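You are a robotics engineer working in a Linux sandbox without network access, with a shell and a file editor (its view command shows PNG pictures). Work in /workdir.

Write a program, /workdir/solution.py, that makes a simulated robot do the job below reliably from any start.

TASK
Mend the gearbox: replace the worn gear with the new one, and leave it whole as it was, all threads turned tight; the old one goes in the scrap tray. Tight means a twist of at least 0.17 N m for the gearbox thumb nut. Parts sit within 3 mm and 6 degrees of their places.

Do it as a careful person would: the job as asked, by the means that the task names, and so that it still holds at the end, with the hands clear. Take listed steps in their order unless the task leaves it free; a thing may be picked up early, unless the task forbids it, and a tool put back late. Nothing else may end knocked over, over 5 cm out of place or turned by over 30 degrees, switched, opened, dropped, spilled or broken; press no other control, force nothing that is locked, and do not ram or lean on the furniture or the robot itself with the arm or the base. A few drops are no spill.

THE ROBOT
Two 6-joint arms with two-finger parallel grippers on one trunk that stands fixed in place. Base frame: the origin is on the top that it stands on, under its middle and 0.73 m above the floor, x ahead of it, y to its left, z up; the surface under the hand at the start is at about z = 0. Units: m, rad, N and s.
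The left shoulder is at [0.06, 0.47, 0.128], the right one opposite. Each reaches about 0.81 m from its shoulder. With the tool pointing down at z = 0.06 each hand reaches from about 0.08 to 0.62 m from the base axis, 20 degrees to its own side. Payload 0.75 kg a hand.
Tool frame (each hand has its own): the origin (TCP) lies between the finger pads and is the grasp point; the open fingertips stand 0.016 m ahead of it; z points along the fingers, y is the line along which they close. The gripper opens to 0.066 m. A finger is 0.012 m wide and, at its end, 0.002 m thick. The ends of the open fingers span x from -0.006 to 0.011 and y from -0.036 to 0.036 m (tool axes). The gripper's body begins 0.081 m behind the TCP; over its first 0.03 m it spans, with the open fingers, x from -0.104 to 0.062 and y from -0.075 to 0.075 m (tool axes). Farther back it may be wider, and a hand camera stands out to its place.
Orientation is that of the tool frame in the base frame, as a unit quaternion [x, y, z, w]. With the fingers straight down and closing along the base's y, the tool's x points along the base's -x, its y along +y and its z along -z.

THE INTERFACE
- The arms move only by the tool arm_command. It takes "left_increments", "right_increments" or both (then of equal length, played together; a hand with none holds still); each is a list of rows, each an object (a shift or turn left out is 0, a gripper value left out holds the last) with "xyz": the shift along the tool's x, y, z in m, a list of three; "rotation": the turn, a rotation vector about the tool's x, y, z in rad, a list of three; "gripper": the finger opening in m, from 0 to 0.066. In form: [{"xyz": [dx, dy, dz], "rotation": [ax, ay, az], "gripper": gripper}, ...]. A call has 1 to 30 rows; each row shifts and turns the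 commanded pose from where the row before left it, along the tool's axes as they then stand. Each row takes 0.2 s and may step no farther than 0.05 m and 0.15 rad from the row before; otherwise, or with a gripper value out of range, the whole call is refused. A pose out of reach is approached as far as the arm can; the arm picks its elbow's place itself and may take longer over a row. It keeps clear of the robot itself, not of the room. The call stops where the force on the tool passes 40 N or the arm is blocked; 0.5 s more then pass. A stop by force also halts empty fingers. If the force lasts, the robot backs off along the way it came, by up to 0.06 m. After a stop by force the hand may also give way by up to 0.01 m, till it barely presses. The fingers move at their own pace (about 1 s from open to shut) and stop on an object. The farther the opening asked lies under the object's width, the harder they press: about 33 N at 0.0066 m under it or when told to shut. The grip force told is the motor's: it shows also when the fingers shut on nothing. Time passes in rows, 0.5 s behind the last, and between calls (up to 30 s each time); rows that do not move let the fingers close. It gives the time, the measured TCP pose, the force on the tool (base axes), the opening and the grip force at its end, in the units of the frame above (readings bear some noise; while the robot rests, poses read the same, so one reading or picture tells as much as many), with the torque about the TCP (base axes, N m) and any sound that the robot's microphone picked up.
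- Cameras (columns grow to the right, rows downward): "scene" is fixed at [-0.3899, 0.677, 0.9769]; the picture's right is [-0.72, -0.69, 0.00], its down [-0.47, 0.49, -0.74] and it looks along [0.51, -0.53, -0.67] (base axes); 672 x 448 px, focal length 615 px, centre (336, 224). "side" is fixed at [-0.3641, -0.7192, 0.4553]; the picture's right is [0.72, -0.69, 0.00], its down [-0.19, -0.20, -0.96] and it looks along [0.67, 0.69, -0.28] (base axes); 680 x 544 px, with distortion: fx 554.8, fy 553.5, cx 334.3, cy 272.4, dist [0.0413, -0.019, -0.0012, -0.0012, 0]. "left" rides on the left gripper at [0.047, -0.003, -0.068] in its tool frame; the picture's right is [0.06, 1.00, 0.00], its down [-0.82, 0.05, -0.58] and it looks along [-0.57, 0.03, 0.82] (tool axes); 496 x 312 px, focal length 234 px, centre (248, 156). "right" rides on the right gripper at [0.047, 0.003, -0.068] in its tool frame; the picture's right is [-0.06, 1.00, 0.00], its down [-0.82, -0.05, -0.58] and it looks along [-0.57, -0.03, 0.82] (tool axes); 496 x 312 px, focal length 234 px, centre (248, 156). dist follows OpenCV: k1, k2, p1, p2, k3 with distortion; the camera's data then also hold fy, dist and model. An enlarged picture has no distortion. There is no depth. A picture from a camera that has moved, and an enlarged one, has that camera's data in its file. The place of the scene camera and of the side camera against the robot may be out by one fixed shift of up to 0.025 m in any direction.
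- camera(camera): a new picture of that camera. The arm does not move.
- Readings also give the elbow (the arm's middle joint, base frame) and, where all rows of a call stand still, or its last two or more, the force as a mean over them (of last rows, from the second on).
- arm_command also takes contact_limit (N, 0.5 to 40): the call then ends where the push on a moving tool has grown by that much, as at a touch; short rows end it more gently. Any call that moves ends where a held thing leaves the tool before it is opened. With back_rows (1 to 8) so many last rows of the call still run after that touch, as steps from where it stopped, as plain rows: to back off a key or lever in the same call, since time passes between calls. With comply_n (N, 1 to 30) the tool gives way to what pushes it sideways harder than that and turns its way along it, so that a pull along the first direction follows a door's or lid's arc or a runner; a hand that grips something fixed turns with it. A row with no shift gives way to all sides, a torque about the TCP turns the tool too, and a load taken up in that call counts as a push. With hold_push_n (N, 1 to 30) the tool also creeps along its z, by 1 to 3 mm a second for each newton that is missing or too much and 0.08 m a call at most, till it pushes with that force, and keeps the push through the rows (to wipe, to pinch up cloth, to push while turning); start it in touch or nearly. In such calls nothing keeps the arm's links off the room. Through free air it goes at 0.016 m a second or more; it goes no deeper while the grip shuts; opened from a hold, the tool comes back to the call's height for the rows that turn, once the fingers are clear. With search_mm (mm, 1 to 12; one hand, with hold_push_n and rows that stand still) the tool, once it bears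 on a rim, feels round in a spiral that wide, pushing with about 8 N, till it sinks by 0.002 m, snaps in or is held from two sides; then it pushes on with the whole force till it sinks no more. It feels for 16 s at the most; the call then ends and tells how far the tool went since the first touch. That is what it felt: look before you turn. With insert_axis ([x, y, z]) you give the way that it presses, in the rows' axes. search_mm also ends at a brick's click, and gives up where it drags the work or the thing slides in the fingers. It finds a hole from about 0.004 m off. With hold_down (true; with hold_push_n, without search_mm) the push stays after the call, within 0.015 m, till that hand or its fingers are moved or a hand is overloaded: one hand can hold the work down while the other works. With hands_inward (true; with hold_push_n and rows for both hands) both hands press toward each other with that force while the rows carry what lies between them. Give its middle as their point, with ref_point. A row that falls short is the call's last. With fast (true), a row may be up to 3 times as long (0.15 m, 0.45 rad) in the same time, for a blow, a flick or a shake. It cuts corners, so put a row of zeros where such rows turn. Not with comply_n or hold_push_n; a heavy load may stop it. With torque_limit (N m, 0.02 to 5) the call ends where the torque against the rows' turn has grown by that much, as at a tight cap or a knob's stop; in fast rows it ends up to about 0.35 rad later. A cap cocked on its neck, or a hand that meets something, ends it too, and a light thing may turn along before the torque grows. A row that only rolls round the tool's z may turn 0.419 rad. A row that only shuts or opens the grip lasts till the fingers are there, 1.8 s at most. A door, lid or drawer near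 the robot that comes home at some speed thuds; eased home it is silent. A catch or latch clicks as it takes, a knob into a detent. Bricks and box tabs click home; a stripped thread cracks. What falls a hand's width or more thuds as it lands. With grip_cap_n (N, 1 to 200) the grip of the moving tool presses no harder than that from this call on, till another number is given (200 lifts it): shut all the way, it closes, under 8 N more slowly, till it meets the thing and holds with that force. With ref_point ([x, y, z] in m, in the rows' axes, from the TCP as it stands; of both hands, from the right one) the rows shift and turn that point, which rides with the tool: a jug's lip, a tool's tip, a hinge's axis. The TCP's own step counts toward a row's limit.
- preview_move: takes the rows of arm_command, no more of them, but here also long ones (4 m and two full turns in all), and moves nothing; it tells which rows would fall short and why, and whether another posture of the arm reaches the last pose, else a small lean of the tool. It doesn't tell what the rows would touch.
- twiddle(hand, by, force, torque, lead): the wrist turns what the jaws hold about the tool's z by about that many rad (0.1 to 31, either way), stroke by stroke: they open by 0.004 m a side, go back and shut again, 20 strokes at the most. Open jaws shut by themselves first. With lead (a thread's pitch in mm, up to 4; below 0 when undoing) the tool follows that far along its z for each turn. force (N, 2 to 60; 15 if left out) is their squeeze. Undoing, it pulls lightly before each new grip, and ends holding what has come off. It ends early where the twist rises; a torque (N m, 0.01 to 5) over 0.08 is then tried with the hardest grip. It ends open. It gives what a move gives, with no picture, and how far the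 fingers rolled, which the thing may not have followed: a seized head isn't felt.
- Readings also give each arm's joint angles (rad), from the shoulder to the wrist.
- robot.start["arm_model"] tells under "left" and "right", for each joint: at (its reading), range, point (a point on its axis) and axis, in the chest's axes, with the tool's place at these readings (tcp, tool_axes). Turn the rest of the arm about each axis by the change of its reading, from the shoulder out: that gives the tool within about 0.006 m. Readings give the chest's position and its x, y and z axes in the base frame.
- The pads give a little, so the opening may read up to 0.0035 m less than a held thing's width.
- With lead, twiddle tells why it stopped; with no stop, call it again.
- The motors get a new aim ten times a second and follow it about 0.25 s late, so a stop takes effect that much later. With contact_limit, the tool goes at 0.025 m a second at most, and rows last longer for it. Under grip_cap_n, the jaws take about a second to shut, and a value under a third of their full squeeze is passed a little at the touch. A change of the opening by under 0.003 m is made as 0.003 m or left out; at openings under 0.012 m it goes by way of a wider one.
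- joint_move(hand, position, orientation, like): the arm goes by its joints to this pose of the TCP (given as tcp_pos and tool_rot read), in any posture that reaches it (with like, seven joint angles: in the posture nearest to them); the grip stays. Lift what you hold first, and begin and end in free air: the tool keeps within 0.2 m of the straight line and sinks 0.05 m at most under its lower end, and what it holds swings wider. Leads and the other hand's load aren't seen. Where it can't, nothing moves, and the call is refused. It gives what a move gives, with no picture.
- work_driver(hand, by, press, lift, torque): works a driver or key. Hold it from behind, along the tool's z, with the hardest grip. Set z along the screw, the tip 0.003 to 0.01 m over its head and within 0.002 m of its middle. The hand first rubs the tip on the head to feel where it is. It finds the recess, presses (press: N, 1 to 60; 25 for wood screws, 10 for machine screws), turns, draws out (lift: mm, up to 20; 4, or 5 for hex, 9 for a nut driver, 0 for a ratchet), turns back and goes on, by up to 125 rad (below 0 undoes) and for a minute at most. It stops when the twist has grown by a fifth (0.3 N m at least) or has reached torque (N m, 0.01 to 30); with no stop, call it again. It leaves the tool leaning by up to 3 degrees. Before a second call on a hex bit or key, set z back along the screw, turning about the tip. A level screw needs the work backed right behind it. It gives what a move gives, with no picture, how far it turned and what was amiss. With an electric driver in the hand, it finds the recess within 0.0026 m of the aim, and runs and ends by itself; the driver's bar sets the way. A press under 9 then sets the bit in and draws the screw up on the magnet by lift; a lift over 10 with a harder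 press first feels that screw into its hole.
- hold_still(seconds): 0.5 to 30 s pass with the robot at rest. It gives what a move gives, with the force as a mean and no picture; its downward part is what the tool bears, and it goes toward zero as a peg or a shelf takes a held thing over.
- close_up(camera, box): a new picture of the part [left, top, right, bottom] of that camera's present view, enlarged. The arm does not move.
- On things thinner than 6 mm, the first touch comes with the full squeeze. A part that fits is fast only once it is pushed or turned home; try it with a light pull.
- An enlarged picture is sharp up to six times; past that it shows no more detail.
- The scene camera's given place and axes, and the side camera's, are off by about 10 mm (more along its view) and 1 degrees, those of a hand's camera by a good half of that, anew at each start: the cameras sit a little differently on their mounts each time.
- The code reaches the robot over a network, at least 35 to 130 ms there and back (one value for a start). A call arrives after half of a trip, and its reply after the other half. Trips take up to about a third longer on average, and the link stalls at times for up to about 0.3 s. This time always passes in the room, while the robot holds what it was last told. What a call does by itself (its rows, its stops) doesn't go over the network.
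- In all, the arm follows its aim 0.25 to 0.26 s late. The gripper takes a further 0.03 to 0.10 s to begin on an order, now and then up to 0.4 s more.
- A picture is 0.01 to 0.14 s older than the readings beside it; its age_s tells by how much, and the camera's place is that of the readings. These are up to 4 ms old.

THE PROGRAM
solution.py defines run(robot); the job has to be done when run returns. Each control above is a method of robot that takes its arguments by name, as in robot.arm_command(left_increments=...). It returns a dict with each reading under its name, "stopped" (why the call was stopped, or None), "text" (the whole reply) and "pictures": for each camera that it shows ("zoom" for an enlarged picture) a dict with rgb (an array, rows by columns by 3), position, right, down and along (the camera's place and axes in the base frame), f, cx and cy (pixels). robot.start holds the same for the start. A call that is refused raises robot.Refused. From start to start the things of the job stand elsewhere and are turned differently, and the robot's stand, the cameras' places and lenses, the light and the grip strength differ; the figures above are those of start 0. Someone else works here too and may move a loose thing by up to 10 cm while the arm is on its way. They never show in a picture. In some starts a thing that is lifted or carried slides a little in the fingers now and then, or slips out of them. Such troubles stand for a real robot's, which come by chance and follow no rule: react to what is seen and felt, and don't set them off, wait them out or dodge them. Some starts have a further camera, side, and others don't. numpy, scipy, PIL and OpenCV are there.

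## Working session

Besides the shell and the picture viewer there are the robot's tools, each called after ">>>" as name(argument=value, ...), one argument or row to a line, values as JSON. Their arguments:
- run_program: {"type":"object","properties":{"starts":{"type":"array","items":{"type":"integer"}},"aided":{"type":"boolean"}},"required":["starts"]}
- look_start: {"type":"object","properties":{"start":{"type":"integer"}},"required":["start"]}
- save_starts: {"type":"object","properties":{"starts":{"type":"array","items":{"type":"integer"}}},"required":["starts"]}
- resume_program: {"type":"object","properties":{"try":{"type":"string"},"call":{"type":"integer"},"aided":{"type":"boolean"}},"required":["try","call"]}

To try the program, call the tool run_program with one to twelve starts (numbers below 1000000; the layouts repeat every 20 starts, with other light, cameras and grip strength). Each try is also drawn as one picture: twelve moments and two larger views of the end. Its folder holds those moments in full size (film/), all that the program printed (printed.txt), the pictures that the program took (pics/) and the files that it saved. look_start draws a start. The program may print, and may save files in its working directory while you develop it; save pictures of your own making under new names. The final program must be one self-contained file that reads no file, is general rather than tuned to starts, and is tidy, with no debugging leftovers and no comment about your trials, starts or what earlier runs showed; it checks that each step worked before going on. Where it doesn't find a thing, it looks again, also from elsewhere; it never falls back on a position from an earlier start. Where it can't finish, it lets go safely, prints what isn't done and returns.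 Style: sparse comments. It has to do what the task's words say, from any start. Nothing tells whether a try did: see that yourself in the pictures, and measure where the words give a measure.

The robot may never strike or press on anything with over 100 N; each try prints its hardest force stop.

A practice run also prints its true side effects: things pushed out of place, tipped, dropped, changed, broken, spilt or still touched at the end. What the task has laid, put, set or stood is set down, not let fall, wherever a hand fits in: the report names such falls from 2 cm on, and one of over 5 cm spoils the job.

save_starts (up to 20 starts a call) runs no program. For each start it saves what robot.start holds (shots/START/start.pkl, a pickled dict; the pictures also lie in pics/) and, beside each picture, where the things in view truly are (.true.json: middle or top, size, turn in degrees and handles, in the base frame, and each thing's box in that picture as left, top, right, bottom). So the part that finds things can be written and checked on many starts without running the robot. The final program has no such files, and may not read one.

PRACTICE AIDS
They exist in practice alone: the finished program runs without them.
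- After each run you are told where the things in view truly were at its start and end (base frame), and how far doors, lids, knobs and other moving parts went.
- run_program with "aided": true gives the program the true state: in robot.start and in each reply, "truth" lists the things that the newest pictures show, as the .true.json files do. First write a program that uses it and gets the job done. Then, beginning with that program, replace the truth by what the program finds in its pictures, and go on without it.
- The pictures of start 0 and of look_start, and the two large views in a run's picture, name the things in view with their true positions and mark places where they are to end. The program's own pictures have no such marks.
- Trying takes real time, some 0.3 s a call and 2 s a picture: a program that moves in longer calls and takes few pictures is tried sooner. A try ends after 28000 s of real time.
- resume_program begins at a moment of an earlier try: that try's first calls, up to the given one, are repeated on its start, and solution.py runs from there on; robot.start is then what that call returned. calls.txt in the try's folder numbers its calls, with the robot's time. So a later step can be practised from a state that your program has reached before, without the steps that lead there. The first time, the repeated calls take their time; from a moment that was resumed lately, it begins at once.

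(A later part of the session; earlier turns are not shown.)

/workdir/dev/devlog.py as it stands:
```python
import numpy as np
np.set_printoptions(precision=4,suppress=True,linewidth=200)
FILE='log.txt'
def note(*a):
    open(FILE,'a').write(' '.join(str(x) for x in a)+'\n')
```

View /workdir/view/m.png

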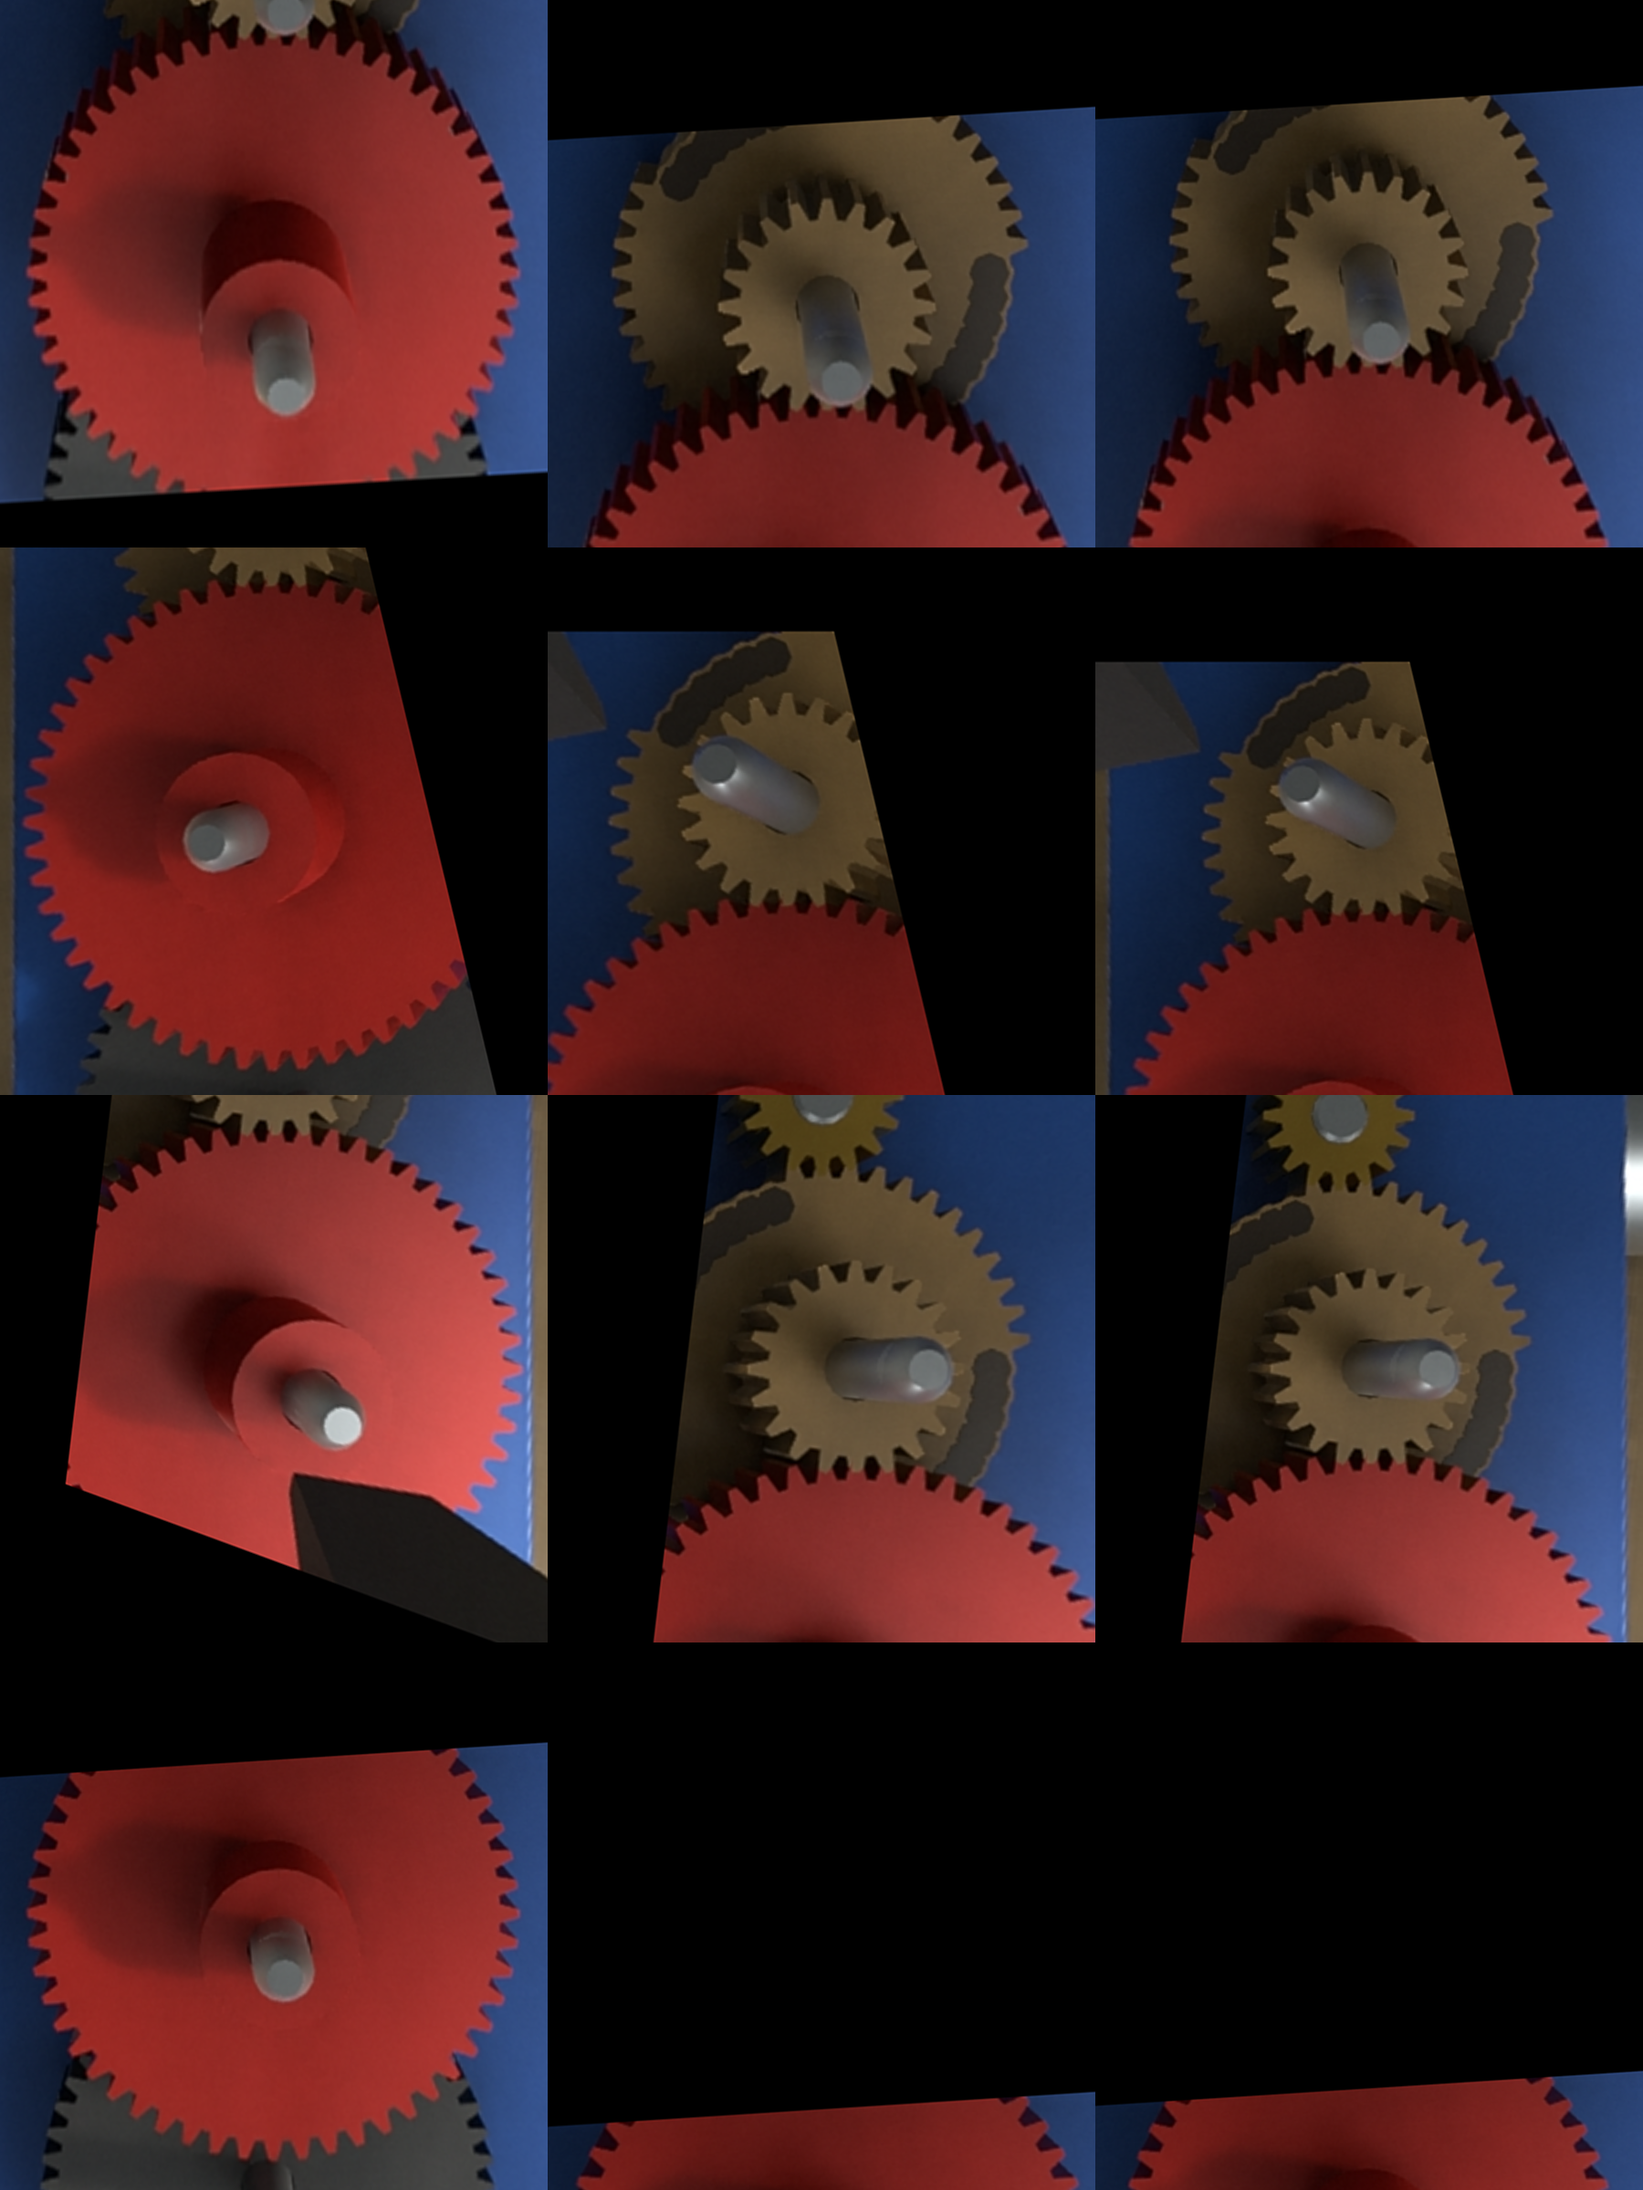

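```bash
cd /workdir; ls; ls dev runs; wc -l dev/*.py
```

```text
dev
pics
runs
shots
solution.py
start0
view
dev:
__pycache__
a1.py
arm.py
arm_v1.py
devlog.py
dv.py
fing.py
gb.py
gearviews.pkl
harness.py
jd.py
job0.py
lib0.py
mos.py
off.py
shapes0.py
tab.py
vis.py

runs:
002_start4
002_start7
003_start4
004_start4
005_start0
005_start4
006_start4
007_start4
008_start4
009_start4
010_start4
011_start4
012_start4
    9 dev/a1.py
  270 dev/arm.py
  217 dev/arm_v1.py
    5 dev/devlog.py
   15 dev/dv.py
   71 dev/fing.py
   69 dev/gb.py
   27 dev/harness.py
   23 dev/jd.py
   74 dev/job0.py
   69 dev/lib0.py
   14 dev/mos.py
   16 dev/off.py
   12 dev/shapes0.py
    9 dev/tab.py
  319 dev/vis.py
 1219 total
```

```bash
cd /workdir; cat dev/vis.py
```

```text
import numpy as np
import cv2
from scipy.spatial.transform import Rotation

MM = 1e-3
DEG = np.pi / 180


def pose(p=(0, 0, 0), R=None):
    T = np.eye(4)
    T[:3, 3] = p
    if R is not None:
        T[:3, :3] = R
    return T


def turn(v):
    return Rotation.from_rotvec(v).as_matrix()


def inv(T):
    return pose(-T[:3, :3].T @ T[:3, 3], T[:3, :3].T)


def apply(T, P):
    return np.asarray(P) @ T[:3, :3].T + T[:3, 3]


def step(x):
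    return pose(x[:3], turn(x[3:]))


def gap(A, B):
    """The step that leads from pose A to pose B, in A's axes."""
    D = inv(A) @ B
    return np.r_[D[:3, 3], Rotation.from_matrix(D[:3, :3]).as_rotvec()]


def spread(*sigma):
    """Covariance from mm (three) and degrees (three)."""
    return np.diag((np.array(sigma, float) * ([MM] * 3 + [DEG] * 3)) ** 2)


def moved(cov, T):
    """A step's covariance, told in the frame that stands at T in the old one."""
    R, p = T[:3, :3].T, T[:3, 3]
    A = np.block([[R, R @ np.cross(p, np.eye(3))], [np.zeros((3, 3)), R]])
    return A @ cov @ A.T


def strokes(a, b, pitch):
    """Points and directions along the segments a-b."""
    a, b = np.atleast_2d(a), np.atleast_2d(b)
    length = np.linalg.norm(b - a, axis=1)
    n = np.maximum(1, np.round(length / pitch)).astype(int)
    i = np.repeat(np.arange(len(a)), n)
    t = (np.arange(len(i)) - np.repeat(np.cumsum(n) - n, n) + 0.5) / n[i]
    return np.c_[a[i] + t[:, None] * (b - a)[i], (b - a)[i] / length[i, None]]


def level(xy, z):
    return np.c_[xy, np.full(len(xy), z)]


def circle(r, n, at=(0, 0)):
    a = np.arange(n) * 2 * np.pi / n
    return np.c_[np.cos(a), np.sin(a)] * r + at


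class Prism:
    """An upright convex solid. With pitch None it only hides things."""

    def __init__(self, outline, z0, z1, pitch=2 * MM, foot=True):
        self.xy, self.z0, self.z1 = np.array(outline, float), z0, z1
        self.pitch, self.foot = pitch, foot
        side = np.roll(self.xy, -1, 0) - self.xy
        self.normal = np.c_[side[:, 1], -side[:, 0]] / np.linalg.norm(side, axis=1)[:, None]
        self.offset = (self.normal * self.xy).sum(1)

    def edges(self, eye):
        if self.pitch is None:
            return np.zeros((0, 6))
        a, b = self.xy, np.roll(self.xy, -1, 0)
        front = self.normal @ eye[:2] > self.offset
        sharp = (self.normal * np.roll(self.normal, 1, 0)).sum(1) < 0.5
        up = (front != np.roll(front, 1)) | (front & sharp)
        out = [strokes(level(a, self.z1), level(b, self.z1), self.pitch),
               strokes(level(a[up], self.z0), level(a[up], self.z1), self.pitch)]
        if self.foot:
            out.append(strokes(level(a[front], self.z0), level(b[front], self.z0), self.pitch))
        return np.vstack(out)

    def hides(self, P, eye, margin):
        d = eye - P
        N = np.vstack([level(self.normal, 0), [0, 0, 1], [0, 0, -1]])
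        room = np.r_[self.offset, self.z1, -self.z0] + margin - P @ N.T
        rate = d @ N.T
        t = room / np.where(np.abs(rate) < 1e-9, 1e-9, rate)
        enter = np.where(rate < 0, t, 0).max(1)
        return np.maximum(enter, 0.004) < np.where(rate > -1e-9, t, 1).min(1)


class Ring:
    """A level circle drawn on a surface."""

    def __init__(self, r, z, at=(0, 0), n=20):
        xy = circle(r / np.cos(np.pi / n), n, at)
        self.samples = strokes(level(xy, z), level(np.roll(xy, -1, 0), z), 1.0)

    def edges(self, eye):
        return self.samples

    def hides(self, P, eye, margin):
        return np.zeros(len(P), bool)


def outline(solids, eye):
    """The edge samples of a thing that can be seen from eye."""
    parts = [s.edges(eye) for s in solids]
    E = np.vstack(parts)
    owner = np.repeat(np.arange(len(solids)), [len(p) for p in parts])
    seen = np.ones(len(E), bool)
    for i, s in enumerate(solids):
        seen &= ~(s.hides(E[:, :3], eye, -0.1 * MM) & (owner != i))
    return E[seen]


class View:
    """One picture. cover(P) tells which points (camera frame) other things hide."""

    def __init__(self, picture):
        self.rgb = picture["rgb"]
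        self.f = picture["f"]
        self.centre = np.array([picture["cx"], picture["cy"]]) - 0.5
        self.told = pose(picture["position"], Rotation.from_matrix(
            np.array([picture["right"], picture["down"], picture["along"]]).T).as_matrix())
        self.size = np.array(self.rgb.shape[1::-1])
        self.img = cv2.GaussianBlur(self.rgb.astype(np.float32), (0, 0), 0.7)
        gx = cv2.Sobel(self.img, cv2.CV_32F, 1, 0) / 8
        gy = cv2.Sobel(self.img, cv2.CV_32F, 0, 1) / 8
        xx, yy, xy = (gx * gx).sum(2), (gy * gy).sum(2), (gx * gy).sum(2)
        self.grain = max(float(np.sqrt(np.percentile(xx + yy, 40))), 0.5)
        self.floor = 2 * self.grain + 0.04 * cv2.blur(self.img.mean(2), (7, 7))
        self.field = np.dstack([xx - yy, 2 * xy]) / (xx + yy + 4 * self.floor ** 2)[..., None]
        self.blurred = {}

    def project(self, P):
        return P[..., :2] / np.maximum(P[..., 2:], 1e-3) * self.f + self.centre

    def rays(self, uv):
        uv = np.asarray(uv, float)
        return np.concatenate([(uv - self.centre) / self.f, np.ones(uv.shape[:-1] + (1,))], -1)

    def inside(self, uv, border=2):
        return ((uv > border) & (uv < self.size - 1 - border)).all(-1)

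    def sample(self, image, uv):
        flat = uv.reshape(-1, uv.shape[-2], 2).astype(np.float32)
        out = cv2.remap(image, flat, None, cv2.INTER_LINEAR, borderMode=cv2.BORDER_REPLICATE)
        return out.reshape(uv.shape[:-1] + image.shape[2:])

    def draw(self, X, E):
        """Pixel, unit normal and the normal shift per pose step of each edge sample."""
        P, T = apply(X, E[:, :3]), E[:, 3:6] @ X[:3, :3].T
        z = np.maximum(P[:, 2:], 1e-3)
        t = T[:, :2] - P[:, :2] / z * T[:, 2:]
        n = np.c_[-t[:, 1], t[:, 0]] / np.maximum(np.linalg.norm(t, axis=1), 1e-9)[:, None]
        g = np.c_[n, -(n * P[:, :2] / z).sum(1)] * self.f / z @ X[:3, :3]
        return self.project(P), n, np.c_[g, np.cross(E[:, :3], g)]

    def agreement(self, uv, n, blur):
        if blur not in self.blurred:
            self.blurred[blur] = cv2.GaussianBlur(self.field, (0, 0), blur) * np.float32(np.hypot(1, blur / 1.5))
        F = self.sample(self.blurred[blur], uv)
        return (F[..., 0] * (n[:, 0] ** 2 - n[:, 1] ** 2) + F[..., 1] * 2 * n[:, 0] * n[:, 1]) * self.inside(uv, 0)

    def candidates(self, uv, n, reach):
        """Offsets along the normals at which edges lie, and how sure each one is."""
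        s = np.arange(-reach - 2, reach + 3)
        line = uv[:, None] + s[None, :, None] * n[:, None]
        t = np.c_[n[:, 1], -n[:, 0]][:, None]
        profile = sum(self.sample(self.img, line + k * t) for k in (-1, 0, 1)) / 3
        g = np.linalg.norm(profile[:, 2:] - profile[:, :-2], axis=2) / 2
        a, b, c = g[:, :-2], g[:, 1:-1], g[:, 2:]
        peak = (b >= a) & (b > c) & self.inside(line[:, 2:-2])
        where = s[2:-2] + np.clip(0.5 * (a - c) / np.minimum(a - 2 * b + c, -1e-6), -0.5, 0.5)
        sure = b ** 2 / (b ** 2 + self.sample(self.floor, line[:, 2:-2]) ** 2 * 2)
        aligned = np.clip(self.agreement(line[:, 2:-2].swapaxes(0, 1), n, 0.7).T * 2, 0, 1)
        return where, peak * sure * aligned


def visible(view, X, shape, cover):
    E = shape(inv(X)[:3, 3])
    P = apply(X, E[:, :3])
    keep = (P[:, 2] > 0.02) & view.inside(view.project(P))
    if cover is not None:
        keep[keep] = ~cover(P[keep])
    return E[keep]


def search(view, X, shape, cov, cover=None, keep=4):
    """Likely poses near X, found by drawing ever narrower random guesses."""
    rng = np.random.default_rng(0)
    E = visible(view, X, shape, cover)
    if len(E) < 10:
        return [X]
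    E = E[::max(1, len(E) // 250)]
    uv, n, J = view.draw(X, E)
    root = np.linalg.cholesky(cov)
    width = np.sqrt(((J @ root) ** 2).sum(1).mean())
    pool = rng.normal(size=(4000, 6)) * 1.2
    for k in range(5):
        blur = float(np.clip(np.round(width / 3 / 1.7 ** k), 1, 8))
        x = pool @ root.T
        P = np.einsum("kij,nj->kni", turn(x[:, 3:]), E[:, :3]) + x[:, None, :3]
        score = view.agreement(view.project(apply(X, P)), n, blur).mean(1) - 0.004 * (pool ** 2).sum(1)
        best = pool[np.argsort(-score)[:40]]
        pool = np.vstack([best, np.repeat(best, 30, 0) + rng.normal(size=(1200, 6)) * 0.3 / 1.5 ** k])
    found = []
    for b in best:
        if all(np.abs(J @ root @ (b - o)).mean() > 1 for o in found):
            found.append(b)
    return [X @ step(root @ b) for b in found[:keep]]


class Fit:
    def __init__(self, X, cov, hits, count):
        self.X, self.cov, self.hits, self.share = X, cov, hits, hits / max(count, 1)


def refine(sights, X, prior, cov, widths=(3, 2, 1.2, 0.8)):
    """Fits a thing's pose in the camera frame to the edges of (view, shape, cover) triples."""
    weight = np.linalg.inv(cov)
    for width in widths:
        Js, Ds, Ws = [], [], []
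        for view, shape, cover in sights:
            E = visible(view, X, shape, cover)
            if len(E):
                uv, n, J = view.draw(X, E)
                where, sure = view.candidates(uv, n, int(2.5 * width) + 1)
                Js.append(J), Ds.append(where), Ws.append(sure)
        if not Js:
            return Fit(prior, cov, 0, 0)
        J, D, W = np.vstack(Js), np.vstack(Ds), np.vstack(Ws)
        x, off = np.zeros(6), gap(X, prior)
        trust = 0.5 / width ** 2
        for _ in range(6):
            p = W * np.exp(-0.5 * ((D - (J @ x)[:, None]) / width) ** 2)
            p /= p.sum(1, keepdims=True) + 0.2
            H = trust * (J * p.sum(1)[:, None]).T @ J + weight
            x = np.linalg.solve(H, trust * J.T @ (p * D).sum(1) + weight @ off)
        X = X @ step(x)
    hits = (W * np.exp(-0.5 * ((D - (J @ x)[:, None]) / 0.7) ** 2)).max(1).sum()
    return Fit(X, np.linalg.inv(H), hits, len(J))


def locate(sights, prior, cov):
    view, shape, cover = sights[0]
    weight = np.linalg.inv(cov)
    fits = [refine(sights, X, prior, cov) for X in [prior] + search(view, prior, shape, cov, cover)]
    return max(fits, key=lambda f: f.hits - gap(prior, f.X) @ weight @ gap(prior, f.X))


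FINGER = np.array([[18.87, 17.78, -28], [9.58, 1.46, 14.49], [9.58, -0.08, 14.49],
                   [-0.37, -0.08, 14.49], [-12.19, 2.68, -24]]) * MM


def finger_lines(width):
    return [(FINGER + [0, width / 2, 0]) * [1, side, 1] for side in (-1, 1)]


def finger_shape(width):
    E = np.vstack([strokes(F[:-1], F[1:], 1.2 * MM) for F in finger_lines(width)])
    return lambda eye: E


def finger_cover(tool_in_camera, width):
    """Tells which points of the camera frame lie behind a finger or just beside it."""
    scale, half = 200, 260
    mask = np.zeros((2 * half, 2 * half), np.uint8)
    for side, F in zip((-1, 1), finger_lines(width)):
        P = apply(tool_in_camera, F)
        uv = P[:, :2] / P[:, 2:]
        far = uv[4] + 3 * (uv[4] - uv[3])
        shoulder = uv[0] + 0.3 * (uv[0] - uv[1])
        polygon = np.vstack([uv, far, far + [3 * side, 0], shoulder + [3 * side, 0], shoulder])
        cv2.fillPoly(mask, [np.round(polygon * scale + half).astype(np.int32)], 1)
    mask[half + int(0.62 * scale):] = 1
    mask = cv2.dilate(mask, np.ones((5, 5), np.uint8))

    def cover(P):
        ij = np.clip(np.round(P[:, :2] / P[:, 2:] * scale + half), 0, 2 * half - 1).astype(int)
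        return mask[ij[:, 1], ij[:, 0]] > 0
    return cover


def rounded(hx, hy, r, n=4):
    a = np.linspace(0, np.pi / 2, n)
    return np.vstack([np.c_[np.cos(a + k * np.pi / 2), np.sin(a + k * np.pi / 2)] * r + np.array(s) * [hx - r, hy - r]
                      for k, s in enumerate([(1, 1), (-1, 1), (-1, -1), (1, -1)])])


def oblong(x0, x1, y0, y1):
    return [(x0, y0), (x1, y0), (x1, y1), (x0, y1)]


class Placed:
    """Solids that stand at a pose of their own."""

    def __init__(self, T, solids):
        self.T, self.back, self.solids = T, inv(T), solids

    def edges(self, eye):
        E = outline(self.solids, apply(self.back, eye))
        return np.c_[apply(self.T, E[:, :3]), E[:, 3:] @ self.T[:3, :3].T]

    def hides(self, P, eye, margin):
        P, eye = apply(self.back, P), apply(self.back, eye)
        return np.any([s.hides(P, eye, margin) for s in self.solids], 0)
```

```bash
cd /workdir; cat dev/arm.py
```

```text
from vis import *
from devlog import note
from scipy.linalg import block_diag
#<
JOINTS = [0, 1, 3, 4, 5, 6]
PLAY = np.array([3, 16, 7, 5, 7, 5]) * 1e-3


def downward(yaw):
    """Fingers down; the hand camera looks toward the heading yaw."""
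    return turn([0, 0, yaw]) @ np.diag([-1.0, 1, -1])


def miss(A, B):
    """Shift and turn from pose A to pose B, in the outer axes."""
    return np.r_[B[:3, 3] - A[:3, 3], Rotation.from_matrix(B[:3, :3] @ A[:3, :3].T).as_rotvec()]


def shifted(T, x):
    return pose(T[:3, 3] + x[:3], turn(x[3:]) @ T[:3, :3] if len(x) > 3 else T[:3, :3])


class Chain:
    def __init__(self, model, chest):
        self.tool = chest @ pose(model["tcp"], Rotation.from_matrix(np.array(model["tool_axes"]).T).as_matrix())
        axes = np.array(model["axis"])[JOINTS] @ chest[:3, :3].T
        self.sense = np.r_[np.ones(5), -np.sign(axes[5] @ self.tool[:3, 2])]
        self.axes = axes * (self.sense / np.linalg.norm(axes, axis=1))[:, None]
        self.zero = np.array(model["at"])[JOINTS] * self.sense
        self.range = np.array(model["range"])[JOINTS]
        self.points = apply(chest, np.array(model["point"])[JOINTS])

    def forward(self, q):
        T, points, axes = np.eye(4), [], []
        for point, axis, R in zip(self.points, self.axes, turn(self.axes * (q - self.zero)[:, None])):
            points.append(apply(T, point))
            axes.append(T[:3, :3] @ axis)
            T = T @ pose(point - R @ point, R)
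        T = T @ self.tool
        return T, np.vstack([np.cross(axes, T[:3, 3] - np.array(points)).T, np.array(axes).T])

    def solve(self, goal, q):
        for _ in range(40):
            T, J = self.forward(q)
            e = miss(T, goal)
            if np.abs(e).max() < 1e-6:
                break
            dq = np.linalg.solve(J.T @ J + 1e-5 * np.eye(6), J.T @ e)
            q = np.clip(q + dq / max(1, np.abs(dq).max() / 0.3), self.range[:, 0] + 0.03, self.range[:, 1] - 0.03)
        return q


class Friction:
    """Learns where each joint's aim rests, and how far it has to lead before the joint slides."""

    def __init__(self):
        self.rest, self.play = np.zeros(6), PLAY.copy()
        self.cov = np.array([np.diag([4e-3, 0.3 * p]) ** 2 for p in PLAY])

    def doubt(self, amount):
        self.cov[:, 0, 0] += np.square(amount)

    def learn(self, way, lag, travel):
        self.doubt(4e-4 + 0.01 * np.minimum(travel, 0.5))
        self.cov[:, 1, 1] += (PLAY * (0.02 + 0.3 * np.minimum(travel, 0.5))) ** 2
        for j in np.flatnonzero(way):
            h = np.array([1, way[j]])
            gain = self.cov[j] @ h / (h @ self.cov[j] @ h + (8e-4 + 0.03 * min(travel[j], 0.05)) ** 2)
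            change = gain * (lag[j] - self.rest[j] - way[j] * self.play[j])
            self.rest[j] += change[0]
            self.play[j] = np.clip(self.play[j] + change[1], 0.2 * PLAY[j], 3 * PLAY[j])
            self.cov[j] -= np.outer(gain, h @ self.cov[j])


class Arm:
    """One arm. Poses given to it and told by it are true ones, in the base frame."""

    def __init__(self, robot, side):
        self.robot, self.side = robot, side
        start = robot.start
        self.chain = Chain(start["arm_model"][side], pose(start["chest position"], np.array(start["chest axes"]).T))
        self.shoulder = self.chain.points[1]
        self.friction, self.bias = Friction(), np.zeros(12)
        self.take(start)
        self.aim = self.q.copy()
        self.told_mount = self.mount = inv(View(start["pictures"][side]).told) @ self.reading
        self.fingers, self.last_look = None, self.q

    def take(self, reply):
        s = self.side
        self.reply, self.clock = reply, reply["clock"]
        self.width, self.force = reply[s + "_width"], np.array(reply[s + "_contact_force"])
        self.reading = pose(reply[s + "_tcp_pos"], Rotation.from_quat(reply[s + "_tool_rot"]).as_matrix())
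        self.q = self.chain.solve(self.reading, np.array(reply[s + "_joint angles"])[JOINTS] * self.chain.sense)

    def error(self, q):
        """How far the hand truly is from its reading."""
        return self.chain.forward(q)[1] @ self.bias[:6] + self.bias[6:]

    def here(self):
        return shifted(self.reading, self.error(self.q))

    def eye(self):
        return self.here() @ inv(self.mount)

    def joints_for(self, goal, q=None):
        q = self.q if q is None else q
        for _ in range(2):
            q = self.chain.solve(shifted(goal, -self.error(q)), q)
        return q

    def rows(self, aims):
        """Turns joint aims into rows of tool steps."""
        rows, last = [], self.chain.forward(self.aim)[0]
        for q in aims:
            T = self.chain.forward(q)[0]
            x = gap(last, T)
            n = int(max(np.linalg.norm(x[:3]) / 0.049, np.linalg.norm(x[3:]) / 0.149)) + 1
            for k in range(n):
                xyz = turn(-x[3:] * k / n) @ x[:3] / n
                rows.append({"xyz": np.round(xyz, 6).tolist(), "rotation": np.round(x[3:] / n, 6).tolist()})
            last = T
        self.aim = np.array(aims[-1])
        return rows

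    def roll_rows(self, by, most=0.41):
        """Rows that turn the wrist by so much, anticlockwise seen from behind the hand."""
        n = int(abs(by) / most) + 1
        self.aim[5] += by
        return [{"rotation": [0, 0, -by / n]} for _ in range(n)]

    def play(self, rows, **options):
        for i in range(0, len(rows), 30):
            self.take(self.robot.arm_command(**{self.side + "_increments": rows[i:i + 30]}, **options))
            if self.reply["stopped"]:
                note("    STOP", self.reply["stopped"])
                self.rebase()
                assert options, "stopped"
                return False
        return True

    def rebase(self):
        self.aim = self.q.copy()
        self.friction.rest[:] = 0
        self.friction.doubt(2 * PLAY)

    def follow(self, path, width=None, free=True, hold=1, **options):
        """Leads the joints along a path, taking up each one's friction play, and then eases off."""
        friction, before = self.friction, self.q
        aims, last, way, run = [], self.q, np.zeros(6), np.zeros(6)
        for q in path:
            going = np.abs(q - last) > 5e-4
            run = np.where(going & (np.sign(q - last) != way), 0, run) + going * np.abs(q - last)
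            way = np.where(going, np.sign(q - last), way)
            last = np.where(going, q, last)
            aims.append(last + friction.rest + way * friction.play)
        rows = self.rows(aims + aims[-1:] * hold + [last + friction.rest])
        if width is not None:
            rows[0]["gripper"] = float(width)
        if not self.play(rows, **options):
            return False
        note("    went", np.round((last - before) * 1e3, 1), "short", np.round((last - self.q) * 1e3, 1),
             "rest", np.round(friction.rest * 1e3, 1), "play", np.round(friction.play * 1e3, 1))
        if free:
            friction.learn(way, aims[-1] - self.q, run)
        return True

    def line(self, goal, pace=0.03, start=None, q=None):
        """Joint path of a straight move that starts and ends softly."""
        A = self.here() if start is None else start
        q = self.q if q is None else q
        x = miss(A, goal)
        a, b = miss(self.chain.forward(q)[0], A), self.error(self.joints_for(goal, q))
        n = int(np.ceil(1.25 * max(np.linalg.norm(x[:3]) / pace, np.linalg.norm(x[3:]) / 0.14, 1e-6)))
        path = []
        for t in np.arange(1, n + 1) / n:
            t = 0.3 * t + 0.7 * t * t * (3 - 2 * t)
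            q = self.chain.solve(shifted(shifted(A, t * x), -(a + t * (b - a))), q)
            path.append(q)
        return path

    def move(self, *goals, pace=0.03, **options):
        path, start = [], None
        for goal in goals:
            path += self.line(goal, pace, start, path[-1] if path else None)
            start = goal
        return self.follow(path, **options)

    def settle(self, goal, point=(0, 0, 0), side=0.4 * MM, height=1.2 * MM, lean=0.5 * DEG, tries=5):
        """Creeps until a point of the tool is at its place, moving as few joints as possible."""
        goal, lever = goal @ pose(point), goal[:3, :3] @ point
        scale = 1 / np.array([side, side, height, lean, lean, lean])
        for attempt in range(tries + 1):
            e = miss(self.here() @ pose(point), goal) * scale
            note("    settle", self.side, np.round(e / scale / ([MM] * 3 + [DEG] * 3), 1))
            if max(np.hypot(e[0], e[1]), abs(e[2]), np.hypot(e[3], e[4]), abs(e[5])) < 1:
                return True
            if attempt == tries:
                break
            J = self.chain.forward(self.q)[1]
            J = np.vstack([J[:3] + np.cross(J[3:].T, lever).T, J[3:]]) * scale[:, None]
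            options = []
            for code in range(1, 64):
                used = (code >> np.arange(6)) & 1 > 0
                dq = np.zeros(6)
                dq[used] = np.linalg.lstsq(J[:, used], e, rcond=None)[0]
                options.append((((J @ dq - e) ** 2).sum() + ((J * 8e-4)[:, used] ** 2).sum(), code, dq))
            dq = min(options)[2]
            if not self.follow([self.q + dq / max(1, np.abs(dq).max() / 0.1)]):
                break
        return False

    def grip(self, width, **options):
        self.play([{"gripper": float(width)}], **options)

    def picture(self, box=None):
        if box is None:
            return View(self.robot.camera(camera=self.side)["pictures"][self.side])
        return View(self.robot.close_up(camera=self.side, box=[int(b) for b in box])["pictures"]["zoom"])


class Survey:
    """A Kalman filter for the gearbox's place, each arm's reading error and its camera's mount."""

    def __init__(self, case, arms):
        self.case, self.arms = case, arms
        one = [np.eye(6) * 0.012 ** 2, spread(6, 6, 5, 2.5, 2.5, 2.5), spread(2.5, 1.2, 0.05, 0.4, 0.4, 0.02)]
        self.cov = block_diag(np.diag([15 * MM, 15 * MM, 2.5 * DEG]) ** 2, *one, *one)

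    def stir(self, shift, twist):
        self.cov[:3, :3] += np.diag([shift, shift, twist]) ** 2

    def slot(self, arm):
        return 3 + 18 * self.arms.index(arm)

    def doubt(self, arm, cov):
        i = self.slot(arm) + 6
        self.cov[i:i + 6, i:i + 6] += cov

    def effect(self, arm):
        """How the state's errors show in the hand's pose as seen against the gearbox."""
        T, J = arm.here(), arm.chain.forward(arm.q)[1]
        d, i = T[:3, 3] - self.case[:3, 3], self.slot(arm)
        H = np.zeros((6, len(self.cov)))
        H[[0, 1, 5, 0, 1], [0, 1, 2, 2, 2]] = -1, -1, -1, d[1], -d[0]
        H[:, i:i + 18] = np.c_[J, np.eye(6), -np.kron(np.eye(2), T[:3, :3])]
        return H

    def expect(self, arm):
        """The gearbox's pose in the camera's frame, and its covariance."""
        travel = np.abs(arm.q - arm.last_look) @ [0.3, 0.3, 0.2, 0.1, 0.1, 0.01]
        arm.last_look = arm.q
        self.doubt(arm, spread(1, 1, 1, .35, .35, .35) * (0.02 + travel / 0.1))
        T, H = arm.here(), self.effect(arm)
        H = np.kron(np.eye(2), T[:3, :3].T) @ H
        return arm.mount @ inv(T) @ self.case, moved(H @ self.cov @ H.T, inv(T) @ self.case)

    def learn(self, arm, X, cov):
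        T, H = self.case @ inv(X) @ arm.mount, self.effect(arm)
        A = np.kron(np.eye(2), T[:3, :3])
        noise = A @ moved(cov, inv(self.case) @ T) @ A.T + spread(.1, .1, .1, .05, .05, .05)
        gain = self.cov @ H.T @ np.linalg.inv(H @ self.cov @ H.T + noise)
        x = gain @ miss(arm.here(), T)
        self.cov -= gain @ H @ self.cov
        self.cov = (self.cov + self.cov.T) / 2
        self.case = shifted(self.case, np.array([x[0], x[1], 0, 0, 0, x[2]]))
        for each in self.arms:
            i = self.slot(each)
            each.bias = each.bias + x[i:i + 12]
            each.mount = each.mount @ step(x[i + 12:i + 18])
```

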